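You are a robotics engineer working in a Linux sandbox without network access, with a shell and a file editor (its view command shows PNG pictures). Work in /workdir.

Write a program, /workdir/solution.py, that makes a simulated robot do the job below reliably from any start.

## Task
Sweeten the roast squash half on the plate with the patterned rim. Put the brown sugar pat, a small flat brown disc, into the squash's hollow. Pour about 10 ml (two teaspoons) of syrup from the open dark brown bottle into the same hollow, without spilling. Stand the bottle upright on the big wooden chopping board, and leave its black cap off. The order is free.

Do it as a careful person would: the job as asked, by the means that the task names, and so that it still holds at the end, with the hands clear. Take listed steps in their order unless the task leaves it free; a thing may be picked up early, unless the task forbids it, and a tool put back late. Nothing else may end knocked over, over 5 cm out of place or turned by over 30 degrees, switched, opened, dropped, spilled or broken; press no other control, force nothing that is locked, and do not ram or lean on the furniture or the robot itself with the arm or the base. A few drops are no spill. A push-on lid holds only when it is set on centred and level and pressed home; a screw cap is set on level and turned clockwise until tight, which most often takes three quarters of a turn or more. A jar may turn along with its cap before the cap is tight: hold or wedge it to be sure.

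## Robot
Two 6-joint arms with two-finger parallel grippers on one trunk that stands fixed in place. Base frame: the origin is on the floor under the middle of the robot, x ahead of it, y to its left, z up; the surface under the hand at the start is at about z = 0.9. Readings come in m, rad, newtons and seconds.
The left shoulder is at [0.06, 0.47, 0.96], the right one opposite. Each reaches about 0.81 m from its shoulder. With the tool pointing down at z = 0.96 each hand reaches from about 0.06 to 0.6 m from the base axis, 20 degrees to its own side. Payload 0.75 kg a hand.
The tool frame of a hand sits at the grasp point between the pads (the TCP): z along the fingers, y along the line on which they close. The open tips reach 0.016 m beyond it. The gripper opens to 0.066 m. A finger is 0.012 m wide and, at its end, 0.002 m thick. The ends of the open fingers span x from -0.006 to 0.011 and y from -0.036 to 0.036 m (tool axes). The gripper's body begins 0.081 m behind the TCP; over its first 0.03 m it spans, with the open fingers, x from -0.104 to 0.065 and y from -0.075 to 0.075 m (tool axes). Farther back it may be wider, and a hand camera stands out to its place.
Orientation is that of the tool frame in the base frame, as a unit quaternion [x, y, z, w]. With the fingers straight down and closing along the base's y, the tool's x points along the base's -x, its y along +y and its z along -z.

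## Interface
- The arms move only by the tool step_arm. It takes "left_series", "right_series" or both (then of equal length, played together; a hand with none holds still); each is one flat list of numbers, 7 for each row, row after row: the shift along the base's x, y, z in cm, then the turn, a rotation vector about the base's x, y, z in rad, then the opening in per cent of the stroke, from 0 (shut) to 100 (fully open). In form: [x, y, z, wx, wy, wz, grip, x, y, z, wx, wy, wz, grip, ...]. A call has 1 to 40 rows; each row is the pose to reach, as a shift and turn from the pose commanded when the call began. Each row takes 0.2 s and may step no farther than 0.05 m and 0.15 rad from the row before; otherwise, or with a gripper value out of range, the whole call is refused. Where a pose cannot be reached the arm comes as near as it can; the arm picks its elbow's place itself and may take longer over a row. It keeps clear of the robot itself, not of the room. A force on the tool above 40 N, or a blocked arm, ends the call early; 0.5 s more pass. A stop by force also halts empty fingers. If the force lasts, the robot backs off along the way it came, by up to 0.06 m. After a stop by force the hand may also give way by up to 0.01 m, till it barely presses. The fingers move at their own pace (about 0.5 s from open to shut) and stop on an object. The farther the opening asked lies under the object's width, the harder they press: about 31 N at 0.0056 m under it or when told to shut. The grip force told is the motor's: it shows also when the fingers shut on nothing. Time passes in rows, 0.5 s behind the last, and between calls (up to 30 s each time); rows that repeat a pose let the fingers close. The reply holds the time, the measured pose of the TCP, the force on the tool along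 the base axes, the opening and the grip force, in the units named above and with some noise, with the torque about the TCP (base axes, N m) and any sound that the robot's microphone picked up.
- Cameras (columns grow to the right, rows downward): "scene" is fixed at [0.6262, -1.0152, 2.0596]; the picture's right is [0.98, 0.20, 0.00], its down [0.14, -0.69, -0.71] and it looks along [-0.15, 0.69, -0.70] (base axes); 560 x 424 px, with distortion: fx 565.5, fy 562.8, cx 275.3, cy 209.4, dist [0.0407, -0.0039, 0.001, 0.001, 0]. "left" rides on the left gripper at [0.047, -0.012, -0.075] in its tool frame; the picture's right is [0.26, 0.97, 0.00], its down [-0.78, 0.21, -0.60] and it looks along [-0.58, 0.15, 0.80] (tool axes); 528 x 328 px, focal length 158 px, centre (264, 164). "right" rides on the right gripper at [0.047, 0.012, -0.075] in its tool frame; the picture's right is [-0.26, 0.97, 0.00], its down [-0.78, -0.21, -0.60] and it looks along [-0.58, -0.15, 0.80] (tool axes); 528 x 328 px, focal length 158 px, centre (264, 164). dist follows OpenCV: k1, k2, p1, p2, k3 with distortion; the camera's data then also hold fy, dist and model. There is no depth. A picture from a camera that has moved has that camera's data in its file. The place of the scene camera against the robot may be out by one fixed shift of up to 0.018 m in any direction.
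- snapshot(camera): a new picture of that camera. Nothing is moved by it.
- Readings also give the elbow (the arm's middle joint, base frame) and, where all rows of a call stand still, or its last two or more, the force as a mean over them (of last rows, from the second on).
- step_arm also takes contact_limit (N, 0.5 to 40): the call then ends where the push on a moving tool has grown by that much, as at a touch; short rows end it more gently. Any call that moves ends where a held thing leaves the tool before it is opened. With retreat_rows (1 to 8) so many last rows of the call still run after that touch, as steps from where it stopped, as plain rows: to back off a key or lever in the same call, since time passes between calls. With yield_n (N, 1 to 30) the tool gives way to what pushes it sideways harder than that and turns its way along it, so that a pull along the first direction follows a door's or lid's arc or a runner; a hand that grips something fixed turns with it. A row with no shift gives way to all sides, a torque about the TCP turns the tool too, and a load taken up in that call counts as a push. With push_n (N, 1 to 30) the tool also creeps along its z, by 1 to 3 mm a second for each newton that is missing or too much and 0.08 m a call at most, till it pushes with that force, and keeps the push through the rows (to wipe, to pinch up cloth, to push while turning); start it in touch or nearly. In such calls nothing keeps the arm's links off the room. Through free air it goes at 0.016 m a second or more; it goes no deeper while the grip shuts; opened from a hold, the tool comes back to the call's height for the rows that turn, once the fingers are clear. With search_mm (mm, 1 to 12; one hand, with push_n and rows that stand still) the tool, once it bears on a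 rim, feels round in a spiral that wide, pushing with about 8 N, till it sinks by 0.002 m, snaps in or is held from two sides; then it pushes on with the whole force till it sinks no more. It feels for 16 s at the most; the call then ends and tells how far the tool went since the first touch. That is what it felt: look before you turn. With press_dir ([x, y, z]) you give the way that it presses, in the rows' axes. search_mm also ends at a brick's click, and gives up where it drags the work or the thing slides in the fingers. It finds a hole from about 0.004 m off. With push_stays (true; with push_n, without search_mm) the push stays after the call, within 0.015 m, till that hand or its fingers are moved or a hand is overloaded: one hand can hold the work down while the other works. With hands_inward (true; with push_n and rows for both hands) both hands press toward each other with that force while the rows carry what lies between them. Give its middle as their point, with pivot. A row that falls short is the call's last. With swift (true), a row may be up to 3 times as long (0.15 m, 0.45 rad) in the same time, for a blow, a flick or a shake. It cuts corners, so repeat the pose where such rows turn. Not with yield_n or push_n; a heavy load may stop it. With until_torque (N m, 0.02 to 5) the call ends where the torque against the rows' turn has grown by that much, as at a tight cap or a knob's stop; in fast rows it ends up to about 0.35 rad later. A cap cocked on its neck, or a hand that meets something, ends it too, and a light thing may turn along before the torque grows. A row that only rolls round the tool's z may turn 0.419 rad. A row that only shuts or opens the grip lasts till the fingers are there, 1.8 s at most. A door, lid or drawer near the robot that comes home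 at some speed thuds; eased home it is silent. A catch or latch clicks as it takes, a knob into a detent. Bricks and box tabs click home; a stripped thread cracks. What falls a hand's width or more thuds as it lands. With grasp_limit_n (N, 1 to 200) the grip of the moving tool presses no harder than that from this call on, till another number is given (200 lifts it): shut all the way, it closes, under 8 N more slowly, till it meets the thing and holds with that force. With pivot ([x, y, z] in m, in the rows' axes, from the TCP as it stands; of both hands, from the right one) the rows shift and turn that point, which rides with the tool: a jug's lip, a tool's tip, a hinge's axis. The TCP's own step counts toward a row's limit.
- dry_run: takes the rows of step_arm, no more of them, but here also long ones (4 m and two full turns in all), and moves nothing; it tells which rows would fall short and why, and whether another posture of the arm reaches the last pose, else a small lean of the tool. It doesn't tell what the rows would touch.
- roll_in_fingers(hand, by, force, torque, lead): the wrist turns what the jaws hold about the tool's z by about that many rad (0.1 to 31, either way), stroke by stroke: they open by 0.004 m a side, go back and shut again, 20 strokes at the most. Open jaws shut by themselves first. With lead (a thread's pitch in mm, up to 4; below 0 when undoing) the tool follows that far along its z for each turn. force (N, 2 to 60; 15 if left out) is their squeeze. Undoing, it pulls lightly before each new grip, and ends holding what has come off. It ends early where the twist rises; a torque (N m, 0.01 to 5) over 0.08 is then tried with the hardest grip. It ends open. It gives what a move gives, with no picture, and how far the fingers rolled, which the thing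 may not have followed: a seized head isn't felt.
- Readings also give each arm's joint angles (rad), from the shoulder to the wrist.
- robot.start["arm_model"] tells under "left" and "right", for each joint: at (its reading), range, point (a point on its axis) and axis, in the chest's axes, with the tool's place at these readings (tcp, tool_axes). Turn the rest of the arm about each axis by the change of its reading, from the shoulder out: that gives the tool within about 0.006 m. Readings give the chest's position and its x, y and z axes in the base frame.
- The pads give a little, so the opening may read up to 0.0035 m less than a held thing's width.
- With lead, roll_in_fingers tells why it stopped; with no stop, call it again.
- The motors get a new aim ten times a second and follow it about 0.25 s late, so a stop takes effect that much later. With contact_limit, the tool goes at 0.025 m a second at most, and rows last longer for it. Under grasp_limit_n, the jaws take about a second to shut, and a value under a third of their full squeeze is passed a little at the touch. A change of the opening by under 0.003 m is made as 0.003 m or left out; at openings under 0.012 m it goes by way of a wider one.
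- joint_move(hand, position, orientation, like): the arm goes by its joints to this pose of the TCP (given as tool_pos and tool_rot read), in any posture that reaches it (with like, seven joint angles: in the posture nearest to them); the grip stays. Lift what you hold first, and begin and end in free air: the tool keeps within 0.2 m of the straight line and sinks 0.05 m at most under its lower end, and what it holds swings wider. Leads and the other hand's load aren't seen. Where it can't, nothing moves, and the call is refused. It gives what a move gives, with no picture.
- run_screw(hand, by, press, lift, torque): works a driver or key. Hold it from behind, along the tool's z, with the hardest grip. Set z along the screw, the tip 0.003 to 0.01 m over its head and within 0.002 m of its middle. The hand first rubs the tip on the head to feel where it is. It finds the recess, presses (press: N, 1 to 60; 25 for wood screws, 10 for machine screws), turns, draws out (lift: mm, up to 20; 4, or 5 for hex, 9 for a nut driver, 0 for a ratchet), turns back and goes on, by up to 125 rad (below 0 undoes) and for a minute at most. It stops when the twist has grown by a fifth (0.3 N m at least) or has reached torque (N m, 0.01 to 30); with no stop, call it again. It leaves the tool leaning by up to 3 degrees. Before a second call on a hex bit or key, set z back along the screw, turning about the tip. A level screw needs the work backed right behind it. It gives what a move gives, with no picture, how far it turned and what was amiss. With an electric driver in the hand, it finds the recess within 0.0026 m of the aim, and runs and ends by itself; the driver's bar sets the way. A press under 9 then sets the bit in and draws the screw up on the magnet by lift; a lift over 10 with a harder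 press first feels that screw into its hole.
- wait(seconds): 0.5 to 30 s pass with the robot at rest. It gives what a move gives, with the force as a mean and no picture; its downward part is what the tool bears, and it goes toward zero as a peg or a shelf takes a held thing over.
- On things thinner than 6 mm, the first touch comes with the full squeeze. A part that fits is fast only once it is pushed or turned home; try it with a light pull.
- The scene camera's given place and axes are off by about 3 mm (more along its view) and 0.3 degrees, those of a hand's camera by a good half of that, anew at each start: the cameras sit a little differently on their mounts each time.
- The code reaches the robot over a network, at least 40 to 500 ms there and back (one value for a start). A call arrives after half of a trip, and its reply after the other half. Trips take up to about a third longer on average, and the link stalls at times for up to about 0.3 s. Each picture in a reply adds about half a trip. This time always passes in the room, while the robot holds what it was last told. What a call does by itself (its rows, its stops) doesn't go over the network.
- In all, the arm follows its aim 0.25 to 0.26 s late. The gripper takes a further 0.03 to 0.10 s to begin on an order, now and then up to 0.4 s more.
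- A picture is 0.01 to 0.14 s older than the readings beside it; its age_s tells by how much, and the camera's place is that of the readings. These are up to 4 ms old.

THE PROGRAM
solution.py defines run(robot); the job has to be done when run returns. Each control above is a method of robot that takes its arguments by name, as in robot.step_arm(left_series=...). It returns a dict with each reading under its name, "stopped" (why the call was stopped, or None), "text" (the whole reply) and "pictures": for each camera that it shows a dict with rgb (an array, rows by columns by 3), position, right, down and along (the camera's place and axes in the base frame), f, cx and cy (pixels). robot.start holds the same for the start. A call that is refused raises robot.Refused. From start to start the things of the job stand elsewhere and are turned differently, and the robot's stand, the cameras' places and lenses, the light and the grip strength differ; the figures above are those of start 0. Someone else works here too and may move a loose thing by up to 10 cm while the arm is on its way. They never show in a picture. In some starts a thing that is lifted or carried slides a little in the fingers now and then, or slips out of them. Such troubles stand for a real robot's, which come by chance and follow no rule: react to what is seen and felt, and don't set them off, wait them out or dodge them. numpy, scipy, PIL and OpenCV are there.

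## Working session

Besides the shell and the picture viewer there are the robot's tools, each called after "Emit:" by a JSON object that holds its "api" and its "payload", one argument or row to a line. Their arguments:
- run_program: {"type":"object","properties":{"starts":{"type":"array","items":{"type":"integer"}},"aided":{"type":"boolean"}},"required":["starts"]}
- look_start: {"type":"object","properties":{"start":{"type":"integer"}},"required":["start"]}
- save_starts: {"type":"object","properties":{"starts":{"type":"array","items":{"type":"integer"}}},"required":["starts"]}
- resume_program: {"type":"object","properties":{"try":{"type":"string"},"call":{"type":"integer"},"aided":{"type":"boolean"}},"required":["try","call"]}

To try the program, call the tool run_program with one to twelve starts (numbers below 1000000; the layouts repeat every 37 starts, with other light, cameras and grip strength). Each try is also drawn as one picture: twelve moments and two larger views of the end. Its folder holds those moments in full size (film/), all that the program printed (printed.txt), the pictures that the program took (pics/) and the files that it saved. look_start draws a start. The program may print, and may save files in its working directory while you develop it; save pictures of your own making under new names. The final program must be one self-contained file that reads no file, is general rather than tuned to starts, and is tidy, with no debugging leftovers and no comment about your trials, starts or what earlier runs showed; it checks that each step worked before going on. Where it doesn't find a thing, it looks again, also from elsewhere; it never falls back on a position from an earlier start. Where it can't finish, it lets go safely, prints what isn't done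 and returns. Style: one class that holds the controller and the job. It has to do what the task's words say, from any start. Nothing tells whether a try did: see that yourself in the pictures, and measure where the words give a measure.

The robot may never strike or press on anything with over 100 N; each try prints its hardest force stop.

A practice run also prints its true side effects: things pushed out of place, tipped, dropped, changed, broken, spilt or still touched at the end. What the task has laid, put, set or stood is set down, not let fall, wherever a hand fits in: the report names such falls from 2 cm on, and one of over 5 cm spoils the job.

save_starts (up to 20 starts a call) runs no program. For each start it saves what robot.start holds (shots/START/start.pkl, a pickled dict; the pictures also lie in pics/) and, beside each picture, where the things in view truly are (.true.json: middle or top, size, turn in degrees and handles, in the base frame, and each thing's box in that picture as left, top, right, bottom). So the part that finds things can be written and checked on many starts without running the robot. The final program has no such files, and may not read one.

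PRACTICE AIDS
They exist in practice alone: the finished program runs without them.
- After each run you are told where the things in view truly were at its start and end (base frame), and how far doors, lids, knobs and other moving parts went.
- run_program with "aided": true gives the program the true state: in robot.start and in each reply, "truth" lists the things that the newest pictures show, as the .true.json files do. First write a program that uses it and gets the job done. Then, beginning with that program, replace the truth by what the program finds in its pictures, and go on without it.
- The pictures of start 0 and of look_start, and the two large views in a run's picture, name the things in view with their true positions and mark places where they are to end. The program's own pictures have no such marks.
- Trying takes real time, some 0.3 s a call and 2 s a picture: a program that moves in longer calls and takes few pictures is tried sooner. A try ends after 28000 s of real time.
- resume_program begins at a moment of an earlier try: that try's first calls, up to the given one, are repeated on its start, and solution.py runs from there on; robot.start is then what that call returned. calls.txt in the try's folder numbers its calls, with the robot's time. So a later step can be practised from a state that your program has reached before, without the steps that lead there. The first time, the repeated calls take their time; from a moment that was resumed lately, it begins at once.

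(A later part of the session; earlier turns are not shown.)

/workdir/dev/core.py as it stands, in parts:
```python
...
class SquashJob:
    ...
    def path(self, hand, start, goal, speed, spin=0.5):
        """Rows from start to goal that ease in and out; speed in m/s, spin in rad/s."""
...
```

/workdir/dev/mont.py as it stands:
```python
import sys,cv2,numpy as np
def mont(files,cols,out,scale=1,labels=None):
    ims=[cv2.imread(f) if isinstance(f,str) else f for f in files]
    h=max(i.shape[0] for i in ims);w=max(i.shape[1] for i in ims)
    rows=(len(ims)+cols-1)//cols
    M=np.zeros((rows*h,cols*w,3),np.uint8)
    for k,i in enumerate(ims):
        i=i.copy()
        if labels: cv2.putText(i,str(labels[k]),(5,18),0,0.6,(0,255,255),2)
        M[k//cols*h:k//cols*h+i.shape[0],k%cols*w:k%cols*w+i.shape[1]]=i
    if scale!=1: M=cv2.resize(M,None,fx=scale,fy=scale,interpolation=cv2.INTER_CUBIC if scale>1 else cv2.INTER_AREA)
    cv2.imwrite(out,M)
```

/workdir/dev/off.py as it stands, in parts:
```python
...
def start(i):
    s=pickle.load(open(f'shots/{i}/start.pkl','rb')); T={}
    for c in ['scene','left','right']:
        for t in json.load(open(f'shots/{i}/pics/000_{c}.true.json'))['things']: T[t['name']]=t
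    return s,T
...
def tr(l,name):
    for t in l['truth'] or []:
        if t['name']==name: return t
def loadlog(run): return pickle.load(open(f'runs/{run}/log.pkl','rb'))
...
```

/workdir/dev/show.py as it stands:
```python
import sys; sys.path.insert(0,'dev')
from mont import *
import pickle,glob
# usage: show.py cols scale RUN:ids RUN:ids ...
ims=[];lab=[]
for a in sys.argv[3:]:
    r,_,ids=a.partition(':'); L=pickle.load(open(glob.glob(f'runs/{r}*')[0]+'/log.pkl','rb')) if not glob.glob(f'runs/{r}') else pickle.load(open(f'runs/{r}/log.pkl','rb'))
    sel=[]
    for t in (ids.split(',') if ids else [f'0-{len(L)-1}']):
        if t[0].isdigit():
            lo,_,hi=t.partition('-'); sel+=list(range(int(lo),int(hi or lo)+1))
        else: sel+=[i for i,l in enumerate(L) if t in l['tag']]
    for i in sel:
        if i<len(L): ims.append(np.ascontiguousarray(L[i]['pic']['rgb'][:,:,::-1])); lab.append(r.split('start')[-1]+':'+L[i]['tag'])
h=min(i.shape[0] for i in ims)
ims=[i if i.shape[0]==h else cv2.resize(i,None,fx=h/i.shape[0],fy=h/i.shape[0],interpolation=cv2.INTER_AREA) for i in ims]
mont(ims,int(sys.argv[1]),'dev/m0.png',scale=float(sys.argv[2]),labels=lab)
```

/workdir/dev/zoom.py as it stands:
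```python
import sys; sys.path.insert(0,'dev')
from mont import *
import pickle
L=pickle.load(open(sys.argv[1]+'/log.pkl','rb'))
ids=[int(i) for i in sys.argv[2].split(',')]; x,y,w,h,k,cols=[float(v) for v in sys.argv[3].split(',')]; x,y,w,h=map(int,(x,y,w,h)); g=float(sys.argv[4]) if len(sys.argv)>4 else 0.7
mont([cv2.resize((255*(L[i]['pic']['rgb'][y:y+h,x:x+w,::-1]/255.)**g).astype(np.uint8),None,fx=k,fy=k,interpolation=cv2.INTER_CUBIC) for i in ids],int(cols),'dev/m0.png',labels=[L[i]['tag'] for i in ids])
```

```bash
cd /workdir; grep -n -B6 -A3 TROUBLE runs/029_start3/notes.txt | cut -c1-260 | head -50; python3 dev/show.py 4 0.75 029_start3:26-29,49-56; python3 - <<'E'
import sys; sys.path.insert(0,'dev')
from off import *
L=loadlog('029_start3')
for i in [26,27,28,29,30,40,48,49,50,51,52,55,56,57,60,61,62,100,109,110]:
    l=L[i]; s=l['last']; print(i,l['tag'],l['call'],np.round(s['left_tool_pos'],3),s['left_force'],np.round(s['left_joint angles'],2),np.round(s['left_elbow'],3),np.round(s['right_tool_pos'],3))
E
```

```text
79-[106.5 c112 p46] pour 88.6733 2.8758
80-[107.5 c114 p47] pour 89.1733 3.6993
81-[108.5 c116 p48] pour 89.6733 4.8945
82-[109.4 c118 p49] pour 90.1733 6.4964
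83-[110.3 c120 p50] pour 90.6733 8.1583
84-[113.9 c123 p51] poured 10.1282
85:[124.6 c128 p51] TROUBLE add_syrup ['stopped in row 3 (left hand): the force on the tool passed its limit at 40 N (the readings are from after the stop); the commanded pose is now the measured one']
86-[132.1 c133 p52] plate right [ 0.4065 -0.1446  0.905 ] 0.6437 112
87-[132.1 c133 p52] hollow [ 0.4061 -0.1445  0.9291] 0.75 36 0.0046 45 48
88:[133.9 c134 p52] TROUBLE add_syrup ['stopped in row 5 (left hand): the force on the tool passed its limit at 40 N (the readings are from after the stop); the commanded pose is now the measured one']
89-[149.9 c143 p53] plate right [ 0.4078 -0.1463  0.9047] 0.9257 162
90-[149.9 c143 p53] hollow [ 0.4006 -0.1291  0.9284] 0.7708 37 0.0043 48 48
91-[151.8 c146 p54] plate right [ 0.4076 -0.1457  0.9043] 0.9118 155
--
93-[156.2 c149 p55] held 0.7183 51 [0.0496 0.0003 0.0172] [-0.8636  0.001  -0.5042]
94-[156.2 c149 p55] plate left [ 0.4144 -0.1485  0.8946] 0.9714 68
95-[156.2 c149 p55] aim [ 0.0065 -0.0021 -0.0097] [ 3.0365 -1.2578  0.    ]
96-[160.6 c152 p56] held 0.7647 52 [0.0487 0.0015 0.0186] [-0.8544 -0.0214 -0.5191]
97-[160.6 c152 p56] plate left [ 0.4113 -0.1496  0.8977] 0.925 37
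98-[160.6 c152 p56] aim [ 0.0042 -0.0029 -0.0071] [ 3.4855 -1.0578  0.    ]
99:[166.8 c157 p56] TROUBLE add_syrup ['stopped in row 1 (left hand): the arm was blocked; the commanded pose is now the measured one']
100-[182.3 c166 p57] plate right [ 0.4058 -0.144   0.9045] 0.6725 115
101-[182.3 c166 p57] hollow [ 0.3998 -0.1284  0.9288] 0.8125 39 0.0045 48 48
102-[184.4 c169 p58] held 0.7812 50 [0.051  0.0024 0.0205] [-0.8229 -0.0472 -0.5663]
26 26pour 72 [ 0.515 -0.146  1.005] [5.7, -6.9, 2.6] [ 0.94  0.92  0.    0.9   0.03 -0.18 -1.23] [0.223 0.248 1.093] [ 0.353 -0.191  0.996]
27 27pour 74 [ 0.516 -0.145  1.005] [4.7, -5.1, 0.8] [ 0.94  0.92  0.    0.9   0.05 -0.18 -1.31] [0.223 0.248 1.093] [ 0.353 -0.191  0.996]
28 28pour 76 [ 0.516 -0.144  1.004] [3.7, -4.2, 2.5] [ 0.94  0.92  0.    0.9   0.07 -0.18 -1.35] [0.223 0.248 1.093] [ 0.353 -0.191  0.996]
29 29pour 78 [ 0.516 -0.145  1.004] [1.6, -2.9, 0.9] [ 0.94  0.92  0.    0.9   0.06 -0.19 -1.37] [0.223 0.248 1.093] [ 0.353 -0.191  0.997]
30 30pour 80 [ 0.516 -0.144  1.004] [2.3, -2.5, 0.3] [ 0.94  0.93  0.    0.9   0.06 -0.19 -1.39] [0.224 0.248 1.093] [ 0.353 -0.191  0.997]
40 40pour 100 [ 0.516 -0.144  1.002] [0.1, -0.9, 0.2] [ 0.94  0.93  0.    0.9   0.06 -0.19 -1.51] [0.224 0.248 1.092] [ 0.353 -0.191  0.997]
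48 48pour 116 [ 0.515 -0.145  1.   ] [-0.5, -0.3, -1.0] [ 0.93  0.93  0.    0.9   0.03 -0.19 -1.56] [0.224 0.248 1.091] [ 0.353 -0.191  0.997]
49 49pour 118 [ 0.515 -0.145  0.999] [0.9, -0.8, -0.5] [ 0.93  0.93  0.    0.9   0.03 -0.19 -1.56] [0.224 0.248 1.091] [ 0.353 -0.191  0.997]
50 50pour 120 [ 0.516 -0.145  0.999] [-0.3, -0.9, -1.7] [ 0.93  0.93  0.    0.9   0.03 -0.19 -1.57] [0.224 0.248 1.091] [ 0.353 -0.191  0.997]
51 51add_syrup 123 [ 0.516 -0.144  0.998] [-0.2, 1.2, -1.9] [ 0.93  0.93  0.    0.9   0.04 -0.19 -1.35] [0.224 0.248 1.091] [ 0.353 -0.191  0.997]
52 52watch_hollow 133 [ 0.49  -0.154  0.976] [17.4, -19.6, -9.3] [ 0.97  0.91  0.    0.91  0.09 -0.02 -0.58] [0.215 0.245 1.097] [ 0.355 -0.193  0.993]
55 55check_bottle 149 [ 0.475 -0.104  1.089] [2.2, -2.6, 4.7] [ 0.93  0.69  0.    0.76  0.09  0.64 -0.92] [0.202 0.28  1.153] [ 0.347 -0.176  0.989]
56 56check_bottle 152 [ 0.502 -0.133  1.025] [-7.9, 7.0, 9.4] [ 0.92  0.81  0.    0.96  1.25  0.05 -2.21] [0.215 0.264 1.124] [ 0.347 -0.176  0.989]
57 57watch_hollow 166 [ 0.491 -0.13   0.973] [-1.9, 2.9, 4.3] [ 0.93  0.83  0.    1.04  1.63  0.07 -2.19] [0.217 0.261 1.119] [ 0.348 -0.179  0.992]
60 60check_bottle 175 [ 0.495 -0.144  1.088] [-13.8, 12.3, -6.3] [ 0.9   0.83  0.    0.68  0.61  0.36 -1.53] [0.223 0.265 1.118] [ 0.347 -0.179  0.99 ]
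61 61pour 181 [ 0.495 -0.141  1.028] [-7.9, 12.3, 7.5] [ 0.89  0.84  0.    0.96  2.05  0.26 -2.99] [0.225 0.265 1.116] [ 0.347 -0.179  0.989]
62 62pour 183 [ 0.496 -0.14   1.026] [-7.8, 11.6, 5.9] [ 0.89  0.84  0.    0.96  1.98  0.26 -2.99] [0.226 0.266 1.116] [ 0.347 -0.179  0.989]
100 100pour 259 [ 0.497 -0.139  1.02 ] [-7.3, 7.1, 0.6] [ 0.88  0.85  0.    0.89  1.31  0.27 -2.94] [0.229 0.267 1.114] [ 0.346 -0.178  0.987]
109 109pour 277 [ 0.494 -0.14   1.019] [-2.2, 2.0, -1.5] [ 0.88  0.85  0.    0.88  1.2   0.28 -2.93] [0.228 0.266 1.114] [ 0.346 -0.178  0.987]
110 110add_syrup 280 [ 0.497 -0.14   1.022] [5.8, -5.7, -2.6] [ 0.88  0.85  0.    0.9   1.48  0.27 -2.98] [0.229 0.267 1.114] [ 0.346 -0.178  0.987]
```

View /workdir/dev/m0.png

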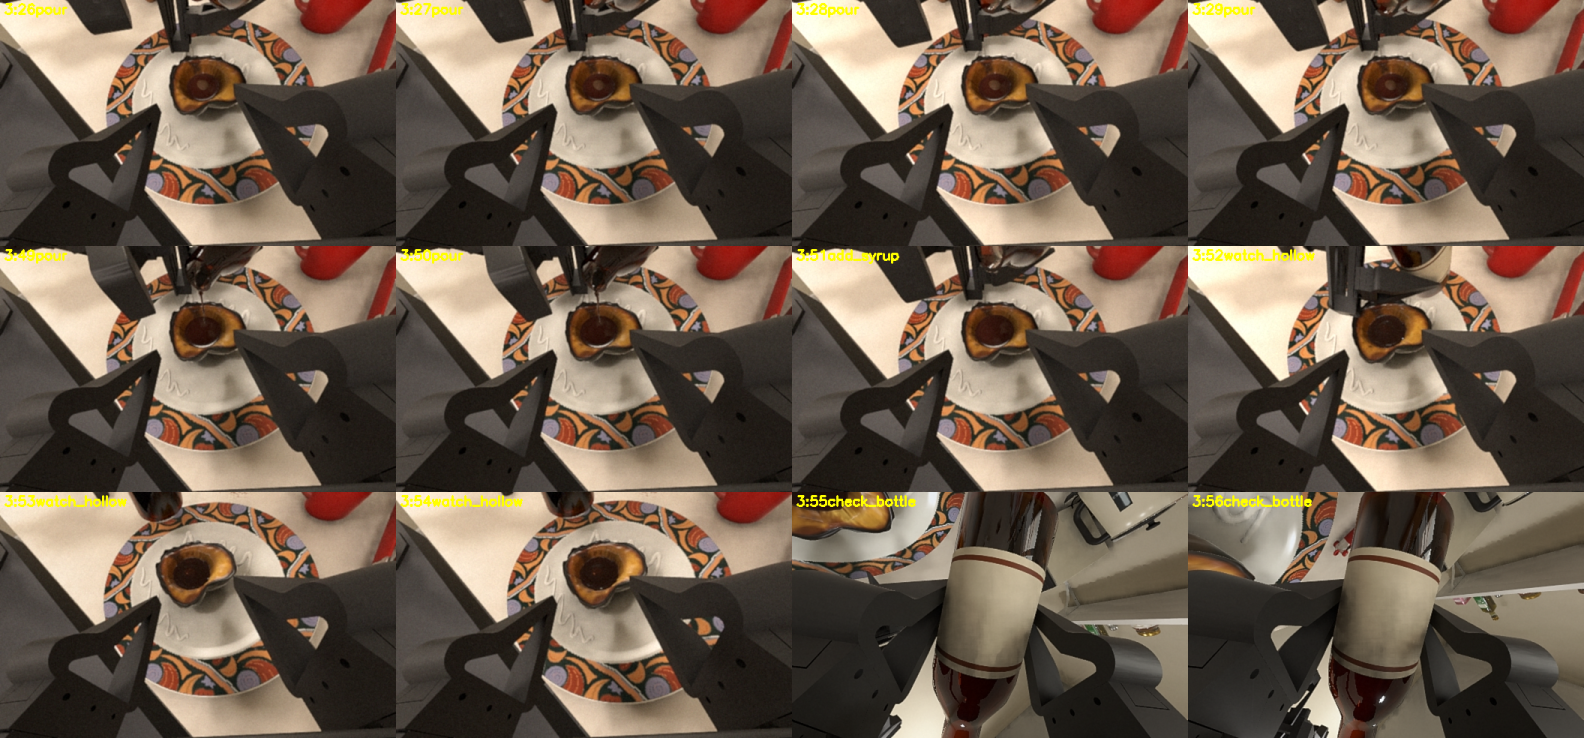

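View /workdir/runs/029_start3/film.png

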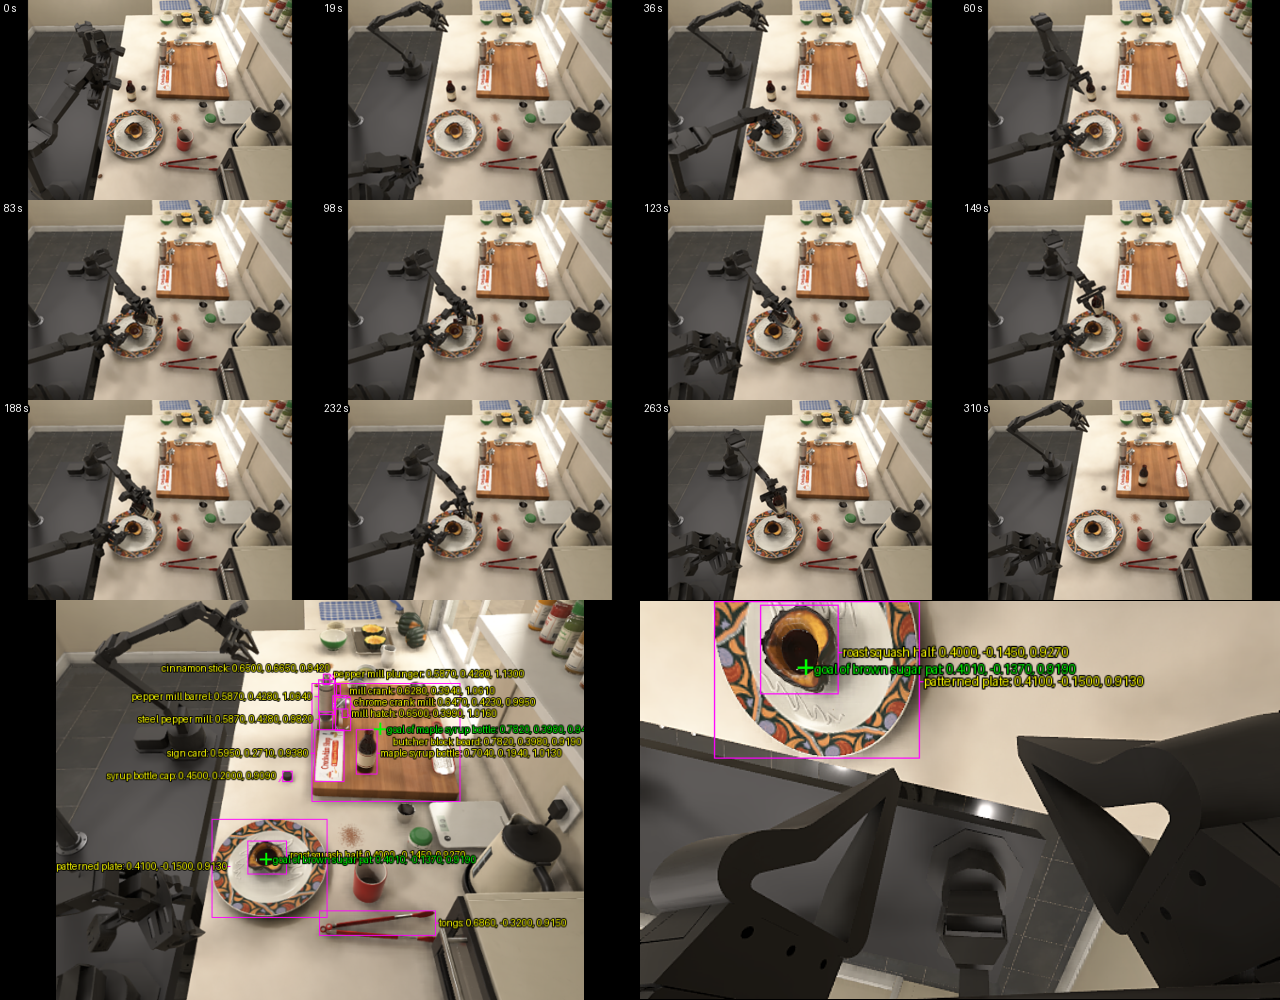

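```bash
cd /workdir; python3 - <<'E'
import sys; sys.path.insert(0,'dev')
from off import *
for r in (3,5,12,13,19):
    L=loadlog(f'029_start{r}'); prev=None; print('==',r)
    for i,l in enumerate(L):
        t=tr(l,'roast squash half')
        if t is None: continue
        c=np.r_[np.array(t['centre'])*1000,t.get('yaw',0)]
        if prev is None or np.abs(c-prev).max()>1.1: print(l['tag'],l['call'],c,'after',pt if prev is not None else '', np.round(l['last']['left_tool_pos'],3)); prev=c
        pt=l['tag']
s,T=start(3)
for h in ('left',):
    for j in s['arm_model'][h]['joints'] if 'joints' in s['arm_model'][h] else s['arm_model'][h]: print(j)
    print(s['arm_model'][h])
for i in range(0,20,3):
    s,T=start(i); print(i,s['chest position'],np.round(s['chest axes'],4).tolist(), s['arm_model']['left']['joints'][0] if 'joints' in s['arm_model']['left'] else '')
E
```

```text
== 3
0get_ready 0 [ 406. -157.  927.  -90.] after  [0.27  0.108 1.146]
52watch_hollow 133 [ 403. -159.  927.  -83.] after 51add_syrup [ 0.49  -0.154  0.976]
53watch_hollow 143 [ 400. -145.  927.  -66.] after 52watch_hollow [ 0.439 -0.076  1.022]
== 5
0get_ready 0 [406. -57. 927. -90.] after  [0.255 0.138 1.146]
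9watch_hollow 32 [404. -58. 927. -90.] after 8lay_pat [0.353 0.47  1.193]
== 12
0get_ready 0 [406. -57. 927. -90.] after  [0.282 0.215 1.147]
73put_bottle_away 197 [404. -62. 927. -84.] after 72add_syrup [0.443 0.008 1.051]
== 13
0get_ready 0 [406. -57. 927. -90.] after  [0.302 0.186 1.146]
== 19
0get_ready 0 [406. -57. 927. -90.] after  [0.265 0.119 1.146]
40pour 154 [406. -56. 929. -91.] after 39pour [ 0.497 -0.038  1.008]
49pour 172 [407. -55. 931. -92.] after 48pour [ 0.497 -0.038  1.006]
52watch_hollow 187 [408. -63. 927. -81.] after 51pour [0.43  0.012 1.078]
65pour 215 [408. -62. 928. -83.] after 64pour [ 0.495 -0.048  1.008]
68pour 221 [407. -61. 929. -85.] after 67pour [ 0.495 -0.047  1.008]
70pour 225 [407. -60. 930. -87.] after 69pour [ 0.496 -0.047  1.008]
72pour 229 [406. -60. 930. -89.] after 71pour [ 0.495 -0.047  1.008]
74add_syrup 234 [406. -64. 927. -84.] after 73pour [ 0.496 -0.047  1.005]
75pour 240 [405. -62. 929. -89.] after 74add_syrup [ 0.496 -0.047  1.008]
76pour 242 [405. -61. 929. -91.] after 75pour [ 0.496 -0.046  1.009]
77pour 244 [404. -61. 928. -93.] after 76pour [ 0.496 -0.046  1.01 ]
80pour 250 [403. -62. 927. -95.] after 79pour [ 0.497 -0.046  1.011]
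109add_syrup 314 [403. -63. 927. -93.] after 108pour [ 0.494 -0.046  1.009]
110put_bottle_away 320 [402. -66. 927. -87.] after 109add_syrup [0.427 0.005 1.067]
at
range
point
axis
slides
tcp
tool_axes
{'at': [1.04615, 0.29252, 0.0, 0.88331, 0.00017, 1.97659, 1.04441], 'range': [[-3.05433, 3.05433], [-1.81514, 1.22173], [0.0, 0.0], [0.03491, 3.10669], [-3.05433, 3.05433], [-1.8326, 2.19911], [-3.05433, 3.05433]], 'point': [[0.06, 0.47, -0.048], [0.06, 0.47, 0.0], [0.06, 0.47, 0.0], [0.1319, 0.3458, 0.2701], [0.2244, 0.186, 0.347], [0.2706, 0.1061, 0.3855], [0.27, 0.1071, 0.2807]], 'axis': [[0.0, 0.0, -1.0], [0.8655, 0.5009, 0.0], [0.0, 0.0, 0.0], [0.8655, 0.5009, 0.0], [-0.4623, 0.7989, -0.3847], [0.8656, 0.5008, -0.0002], [0.0056, -0.0093, 0.9999]], 'slides': [False, False, False, False, False, False, False], 'tcp': [0.2696, 0.1079, 0.1857], 'tool_axes': [[-1.0, 0.0011, 0.0048], [0.0011, 1.0, 0.0093], [-0.0048, 0.0093, -0.9999]]}
0 [0.0001, 0.0, 0.9602] [[1.0, 0.0, 0.0], [0.0, 1.0, 0.0], [0.0, 0.0, 1.0]] 
3 [0.0, 0.0001, 0.9599] [[1.0, 0.0, 0.0], [0.0, 1.0, 0.0], [0.0, 0.0, 1.0]] 
6 [-0.0001, -0.0001, 0.9599] [[1.0, 0.0, 0.0], [0.0, 1.0, 0.0], [0.0, 0.0, 1.0]] 
9 [-0.0, -0.0001, 0.9598] [[1.0, 0.0, 0.0], [0.0, 1.0, 0.0], [0.0, 0.0, 1.0]] 
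12 [-0.0002, 0.0001, 0.96] [[1.0, 0.0, 0.0], [0.0, 1.0, 0.0], [0.0, 0.0, 1.0]] 
15 [-0.0, 0.0001, 0.96] [[1.0, 0.0, 0.0], [0.0, 1.0, 0.0], [0.0, 0.0, 1.0]] 
18 [0.0001, 0.0, 0.96] [[1.0, -0.0002, 0.0], [0.0002, 1.0, 0.0], [0.0, 0.0, 1.0]] 
```

```bash
cd /workdir; python3 dev/zoom.py runs/029_start19 36,40,49,63,72,80 130,0,280,190,1.9,3 0.55
```

```text
(no output)
```

View /workdir/dev/m0.png

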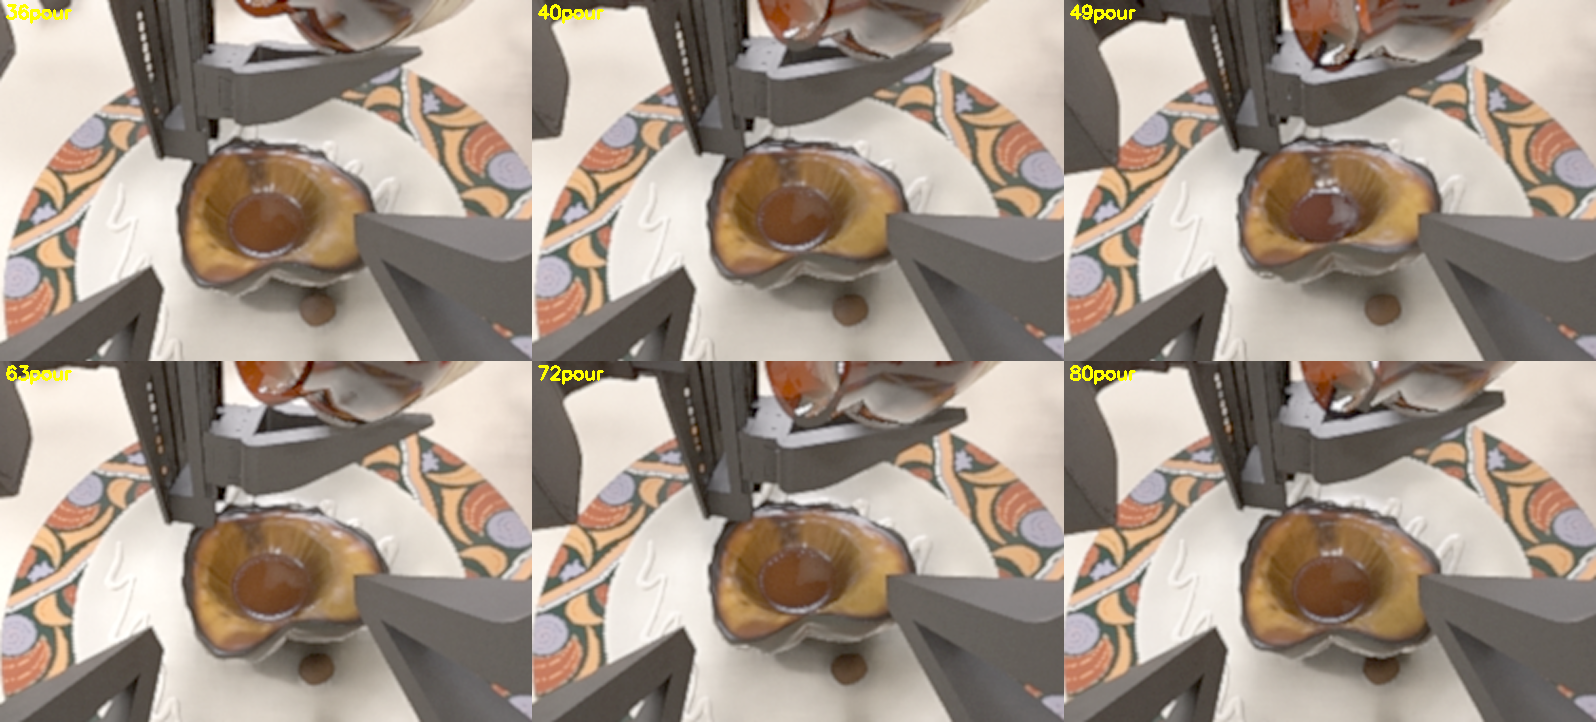

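```bash
cd /workdir; for r in 3 5 12 13 19; do echo == $r; grep -E "\] (pat|touch|shut|lay) " runs/029_start$r/notes.txt | head -12 | cut -c1-150;  grep -E "\] down " runs/029_start$r/notes.txt | head -1; done; python3 - <<'E'
import sys; sys.path.insert(0,'dev')
from off import *
for r in (3,5,12,13,19):
    L=loadlog(f'029_start{r}')
    print(r,[ (l['tag']) for l in L[:12]], tr(L[0],'brown sugar pat') and tr(L[0],'brown sugar pat')['centre'])
E
python3 dev/show.py 5 0.6 029_start3:6-8 029_start5:6-8 029_start12:6-8 029_start13:6-8 029_start19:7-9
```

```text
== 3
[12.6 c8 p5] pat 0 [ 0.2614 -0.375   0.9   ] 0.0062
[13.9 c10 p6] pat 1 [ 0.2604 -0.3753  0.9   ] 0.001
[15.1 c12 p7] pat 2 [ 0.2598 -0.375   0.9   ] 0.0007
[18.7 c14 p7] touch stopped in row 10 (right hand) 0.9236 0.9164 0.9147 [2.8, -0.6, -2.8]
[20.2 c15 p7] touch stopped in row 4 (right hand): 0.9164 0.9164 0.9147 [3.6, 3.0, 0.5]
[23.9 c17 p7] shut 0.0168 5.4
[31.1 c21 p8] lay [ 0.4094 -0.1451  0.923 ] [ 0.0038 -0.0067  0.    ]
[32.9 c24 p9] lay [ 0.4103 -0.145   0.923 ] [0.0009 0.0001 0.    ]
[20.9 c16 p7] down [-0.0026  0.      0.0018  0.0179 -0.0037] [3.6, 0.9, -6.4]
== 5
[15.0 c8 p5] pat 0 [ 0.4452 -0.343   0.9   ] 0.0045
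[16.5 c10 p6] pat 1 [ 0.4458 -0.345   0.9   ] 0.002
[17.8 c12 p7] pat 2 [ 0.4459 -0.346   0.9   ] 0.0011
[21.8 c14 p7] touch stopped in row 10 (right hand) 0.9239 0.9161 0.9144 [0.8, -0.1, 1.2]
[23.2 c15 p7] touch stopped in row 4 (right hand): 0.9161 0.9161 0.9144 [2.2, -0.5, 0.6]
[27.2 c17 p7] shut 0.017 4.1
[35.6 c22 p8] lay [ 0.4099 -0.0521  0.9198] [-0.0014 -0.0034  0.001 ]
[24.1 c16 p7] down [ 0.0009 -0.002   0.0018 -0.0008 -0.0035] [-0.4, 0.2, -2.6]
== 12
[14.9 c8 p5] pat 0 [ 0.2875 -0.2641  0.9   ] 0.0088
[16.7 c10 p6] pat 1 [ 0.2866 -0.265   0.9   ] 0.0012
[21.3 c15 p7] pat 2 [ 0.2865 -0.2655  0.9   ] 0.0005
[28.5 c19 p7] touch stopped in row 13 (right hand) 0.9231 0.9132 0.914 [0.6, 1.2, 1.5]
[30.2 c20 p7] touch stopped in row 4 (right hand): 0.9132 0.9133 0.914 [3.2, 2.3, -0.4]
[34.1 c22 p7] shut 0.0184 3.1
[31.1 c21 p7] down [-0.0021 -0.0019 -0.0007  0.0152 -0.0096] [0.9, 0.1, -5.6]
== 13
[13.4 c8 p5] pat 0 [ 0.486  -0.2655  0.9   ] 0.0081
[14.7 c10 p6] pat 1 [ 0.4864 -0.2664  0.9   ] 0.001
[15.7 c12 p7] pat 2 [ 0.4865 -0.267   0.9   ] 0.0006
[19.3 c14 p7] touch stopped in row 9 (right hand): 0.9236 0.9178 0.9145 [-6.6, -3.7, -1.6]
[20.6 c15 p7] touch stopped in row 4 (right hand): 0.9178 0.9179 0.9145 [-6.0, -3.0, -1.8]
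[24.6 c17 p7] shut 0.018 4.0
[32.0 c22 p8] lay [ 0.4098 -0.0535  0.9207] [-0.0054  0.0011  0.0001]
[36.1 c28 p9] lay [ 0.4097 -0.0542  0.9204] [-0.0001 -0.0006 -0.0003]
[21.3 c16 p7] down [ 0.0001 -0.0008  0.0034  0.0043 -0.0042] [-4.0, -3.3, -3.9]
== 19
[17.9 c10 p6] pat 0 [ 0.3049 -0.3236  0.9   ] 0.0156
[19.8 c12 p7] pat 1 [ 0.3043 -0.3238  0.9   ] 0.0007
[22.6 c15 p8] pat 2 [ 0.3036 -0.3233  0.9   ] 0.0008
[27.8 c17 p8] touch stopped in row 10 (right hand) 0.924 0.9161 0.9145 [1.4, -0.8, -3.5]
[29.1 c18 p8] touch stopped in row 2 (right hand): 0.9161 0.9162 0.9145 [1.9, -1.1, -1.7]
[33.4 c20 p8] shut 0.0181 5.7
[30.1 c19 p8] down [-0.0021 -0.0016  0.0016  0.016  -0.0009] [-2.7, -0.9, -4.6]
3 ['0get_ready', '1get_ready', '2seek', '3seek', '4find_squash', '5take_pat', '6take_pat', '7take_pat', '8lay_pat', '9lay_pat', '10watch_hollow', '11survey_board'] [0.259, -0.376, 0.905]
5 ['0get_ready', '1get_ready', '2seek', '3seek', '4find_squash', '5take_pat', '6take_pat', '7take_pat', '8lay_pat', '9watch_hollow', '10survey_board', '11seek'] [0.446, -0.347, 0.905]
12 ['0get_ready', '1get_ready', '2seek', '3seek', '4find_squash', '5take_pat', '6take_pat', '7take_pat', '8lay_pat', '9seek', '10find_squash', '11lay_pat'] [0.284, -0.262, 0.905]
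13 ['0get_ready', '1get_ready', '2seek', '3seek', '4find_squash', '5take_pat', '6take_pat', '7take_pat', '8lay_pat', '9lay_pat', '10watch_hollow', '11survey_board'] [0.486, -0.265, 0.905]
19 ['0get_ready', '1get_ready', '2seek', '3seek', '4seek', '5find_squash', '6take_pat', '7take_pat', '8take_pat', '9watch_hollow', '10seek', '11take_pat'] [0.303, -0.321, 0.905]
```

```bash
cd /workdir; cat > dev/pz.py <<'E'
"""zoom on fingertips: pz.py RUN:ids ..."""
import sys; sys.path.insert(0,'dev')
from mont import *
import pickle
ims=[];lab=[]
for a in sys.argv[2:]:
    r,ids=a.split(':'); L=pickle.load(open(f'runs/{r}/log.pkl','rb'))
    for t in ids.split(','):
        for i in ([int(t)] if t.isdigit() else [k for k,l in enumerate(L) if t in l['tag']]):
            im=L[i]['pic']['rgb'][70:230,200:390,::-1]
            ims.append(cv2.resize((255*(im/255.)**0.6).astype(np.uint8),None,fx=2,fy=2,interpolation=cv2.INTER_CUBIC)); lab.append(r.split('start')[1]+':'+L[i]['tag'])
mont(ims,int(sys.argv[1]),'dev/m0.png',labels=lab)
E
python3 dev/pz.py 4 029_start3:7,8 029_start5:7,8 029_start12:7,8 029_start13:7,8 029_start19:8,9
```

```text
(no output)
```

View /workdir/dev/m0.png

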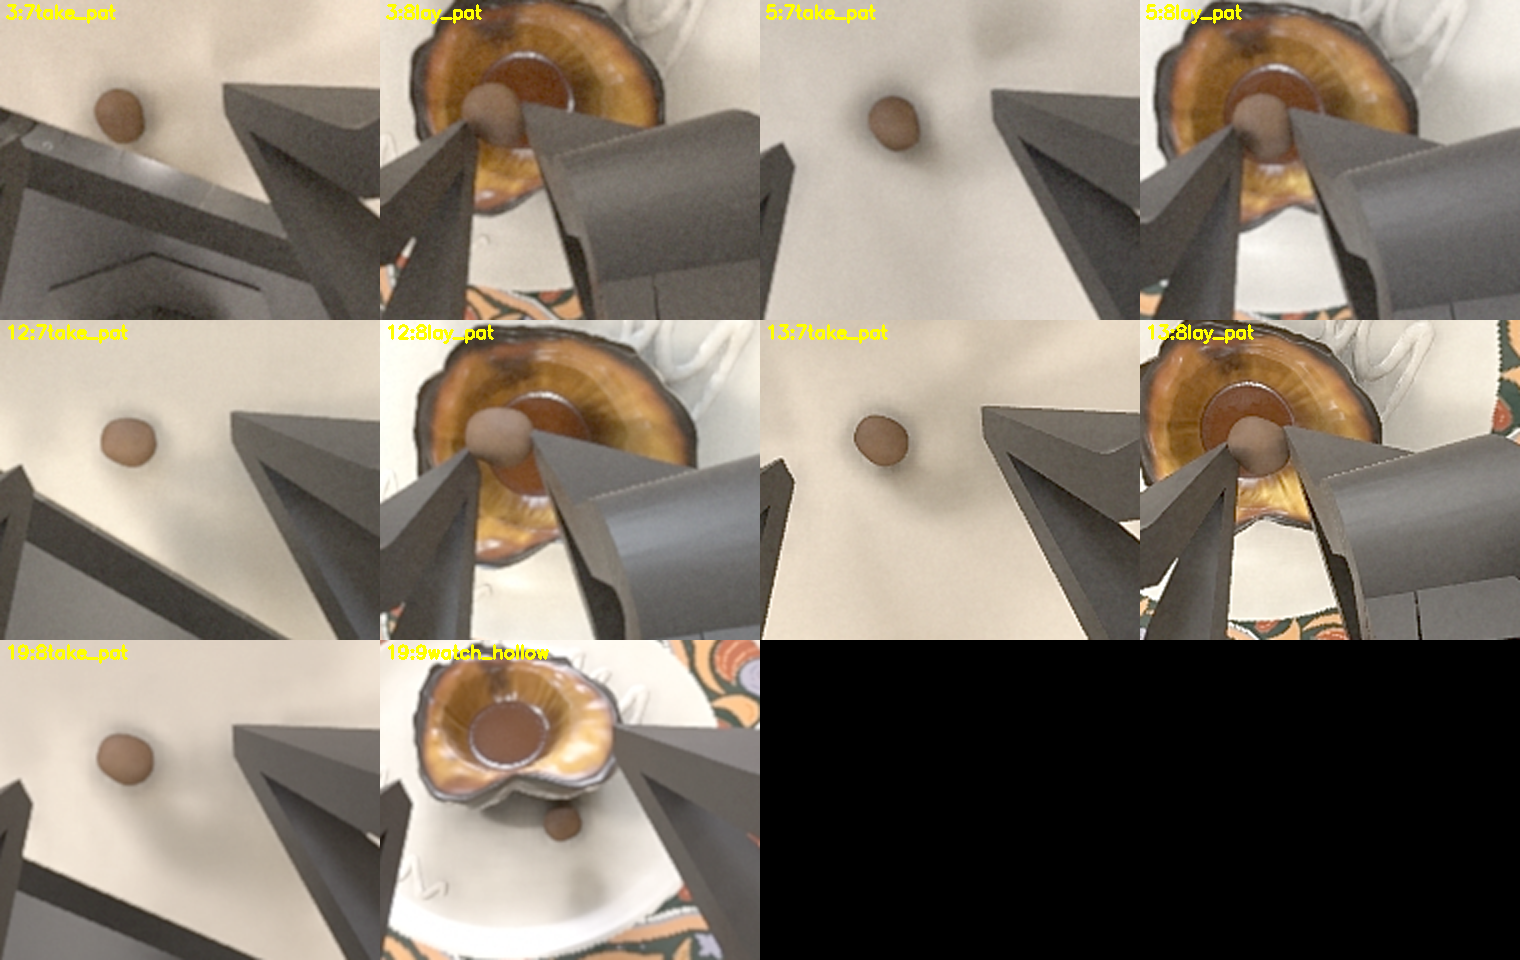

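```bash
cd /workdir; python3 dev/show.py 3 0.9 029_start19:2,3,10,11,12,13; sed -n 1,25p runs/029_start19/notes.txt | cut -c1-150; python3 - <<'E'
import sys; sys.path.insert(0,'dev')
from off import *
for i in range(20):
    s,T=start(i); print(i,np.round(s['pictures']['scene']['position'],2),end='; ')
E
```

```text
[4.9 c3 p2] spot [ 0.316  -0.313   0.9045] 0.0166 0.021 -0.9539 0.2418 0.1652 0.9955 0.0 0.2574
[4.9 c3 p2] spot [ 0.387  -0.14    0.9045] 0.0191 0.0354 -0.7196 0.4664 0.2615 0.532 0.1578 2.2753
[4.9 c3 p2] spot [ 0.497  -0.139   0.9045] 0.0184 0.0378 -0.5159 0.4017 0.2738 0.4914 0.1039 2.1724
[4.9 c3 p2] spot [ 0.41   -0.14    0.9045] 0.0105 0.0245 -0.9277 0.1655 0.25 0.5757 0.2189 1.9609
[4.9 c3 p2] spot [ 0.506  -0.122   0.9045] 0.0072 0.0204 -0.7549 0.2303 0.2671 0.4047 0.2575 2.4061
[4.9 c3 p2] spot [ 0.354  -0.108   0.9045] 0.0085 0.0154 -0.8453 0.2496 0.1897 0.6302 0.0371 1.4098
[4.9 c3 p2] spot [ 0.32   -0.096   0.9045] 0.0095 0.0162 -0.5997 0.0887 0.1013 0.4986 0.1461 2.1199
[4.9 c3 p2] spot [ 0.326  -0.081   0.9045] 0.0106 0.0194 -0.7503 0.1312 0.2017 0.5324 0.2468 2.1716
[4.9 c3 p2] spot [ 0.308  -0.063   0.9045] 0.0228 0.0336 -0.4739 0.3989 0.3188 0.5951 0.138 2.2445
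[4.9 c3 p2] spot [ 0.447  -0.026   0.9045] 0.006 0.0231 0.178 0.0516 0.141 0.7194 0.2419 3.3053
[4.9 c3 p2] spot [ 0.487  -0.005   0.9045] 0.0098 0.0574 -0.9249 0.2558 0.3868 0.33 0.123 3.6344
[4.9 c3 p2] spot [0.287  0.014  0.9045] 0.0074 0.0175 -0.877 0.2666 0.0758 0.4329 0.0198 1.7236
[4.9 c3 p2] spot [0.475  0.042  0.9045] 0.0218 0.0416 0.3484 0.2078 0.1009 0.8629 0.0667 3.0687
[4.9 c3 p2] spot [0.566  0.052  0.9045] 0.016 0.0488 -0.3542 0.1379 0.0376 0.3264 0.2308 3.3763
[4.9 c3 p2] spot [0.551  0.053  0.9045] 0.0104 0.024 -0.8848 0.2335 0.2812 0.3646 0.3863 2.919
[4.9 c3 p2] spot [0.544  0.083  0.9045] 0.0078 0.0207 -0.5898 0.0639 0.1192 0.3946 0.2964 2.8929
[4.9 c3 p2] spot [0.521  0.084  0.9045] 0.0155 0.0194 -0.6841 0.2389 0.1178 0.3063 0.1405 1.4778
[4.9 c3 p2] spot [0.469  0.114  0.9045] 0.006 0.0179 -0.3984 0.1795 0.1931 0.3147 0.0054 2.1207
[4.9 c4 p3] plate scene [0.5345 0.0815 0.9017] 0.2 48
[8.2 c6 p4] plate right [ 0.4163 -0.0539  0.8942] 0.9698 225
[13.3 c8 p5] plate right [ 0.4088 -0.0486  0.8987] 0.9818 162
[13.3 c8 p5] hollow [ 0.4115 -0.0493  0.9236] 0.875 42 0.0004 37 48
[17.9 c10 p6] spot [ 0.3053 -0.3239  0.9045] 0.0164 0.0187 -0.9519 0.2665 0.1878 1.0 0.0 0.1807
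[17.9 c10 p6] pat 0 [ 0.3049 -0.3236  0.9   ] 0.0156
[19.8 c12 p7] spot [ 0.3039 -0.3236  0.9045] 0.0163 0.0194 -0.9259 0.2677 0.1798 1.0 0.0 0.2041
0 [ 0.63 -1.02  2.06]; 1 [ 0.81 -0.85  1.49]; 2 [ 0.67 -0.95  2.09]; 3 [ 0.53 -0.74  1.83]; 4 [ 0.8  -0.64  2.27]; 5 [ 0.93 -0.52  1.87]; 6 [ 0.24 -0.73  1.75]; 7 [ 0.74 -0.69  1.82]; 8 [ 0.69 -0.87  1.47]; 9 [ 0.87 -1.19  1.56]; 10 [ 0.93 -0.81  1.97]; 11 [ 0.77 -0.52  1.98]; 12 [ 0.34 -0.6   1.92]; 13 [ 0.95 -0.48  1.82]; 14 [ 0.28 -0.61  1.88]; 15 [ 0.68 -0.81  1.84]; 16 [ 0.84 -1.05  1.88]; 17 [ 0.39 -0.66  1.87]; 18 [ 0.51 -0.82  1.63]; 19 [ 0.08 -0.81  1.42]; 
```

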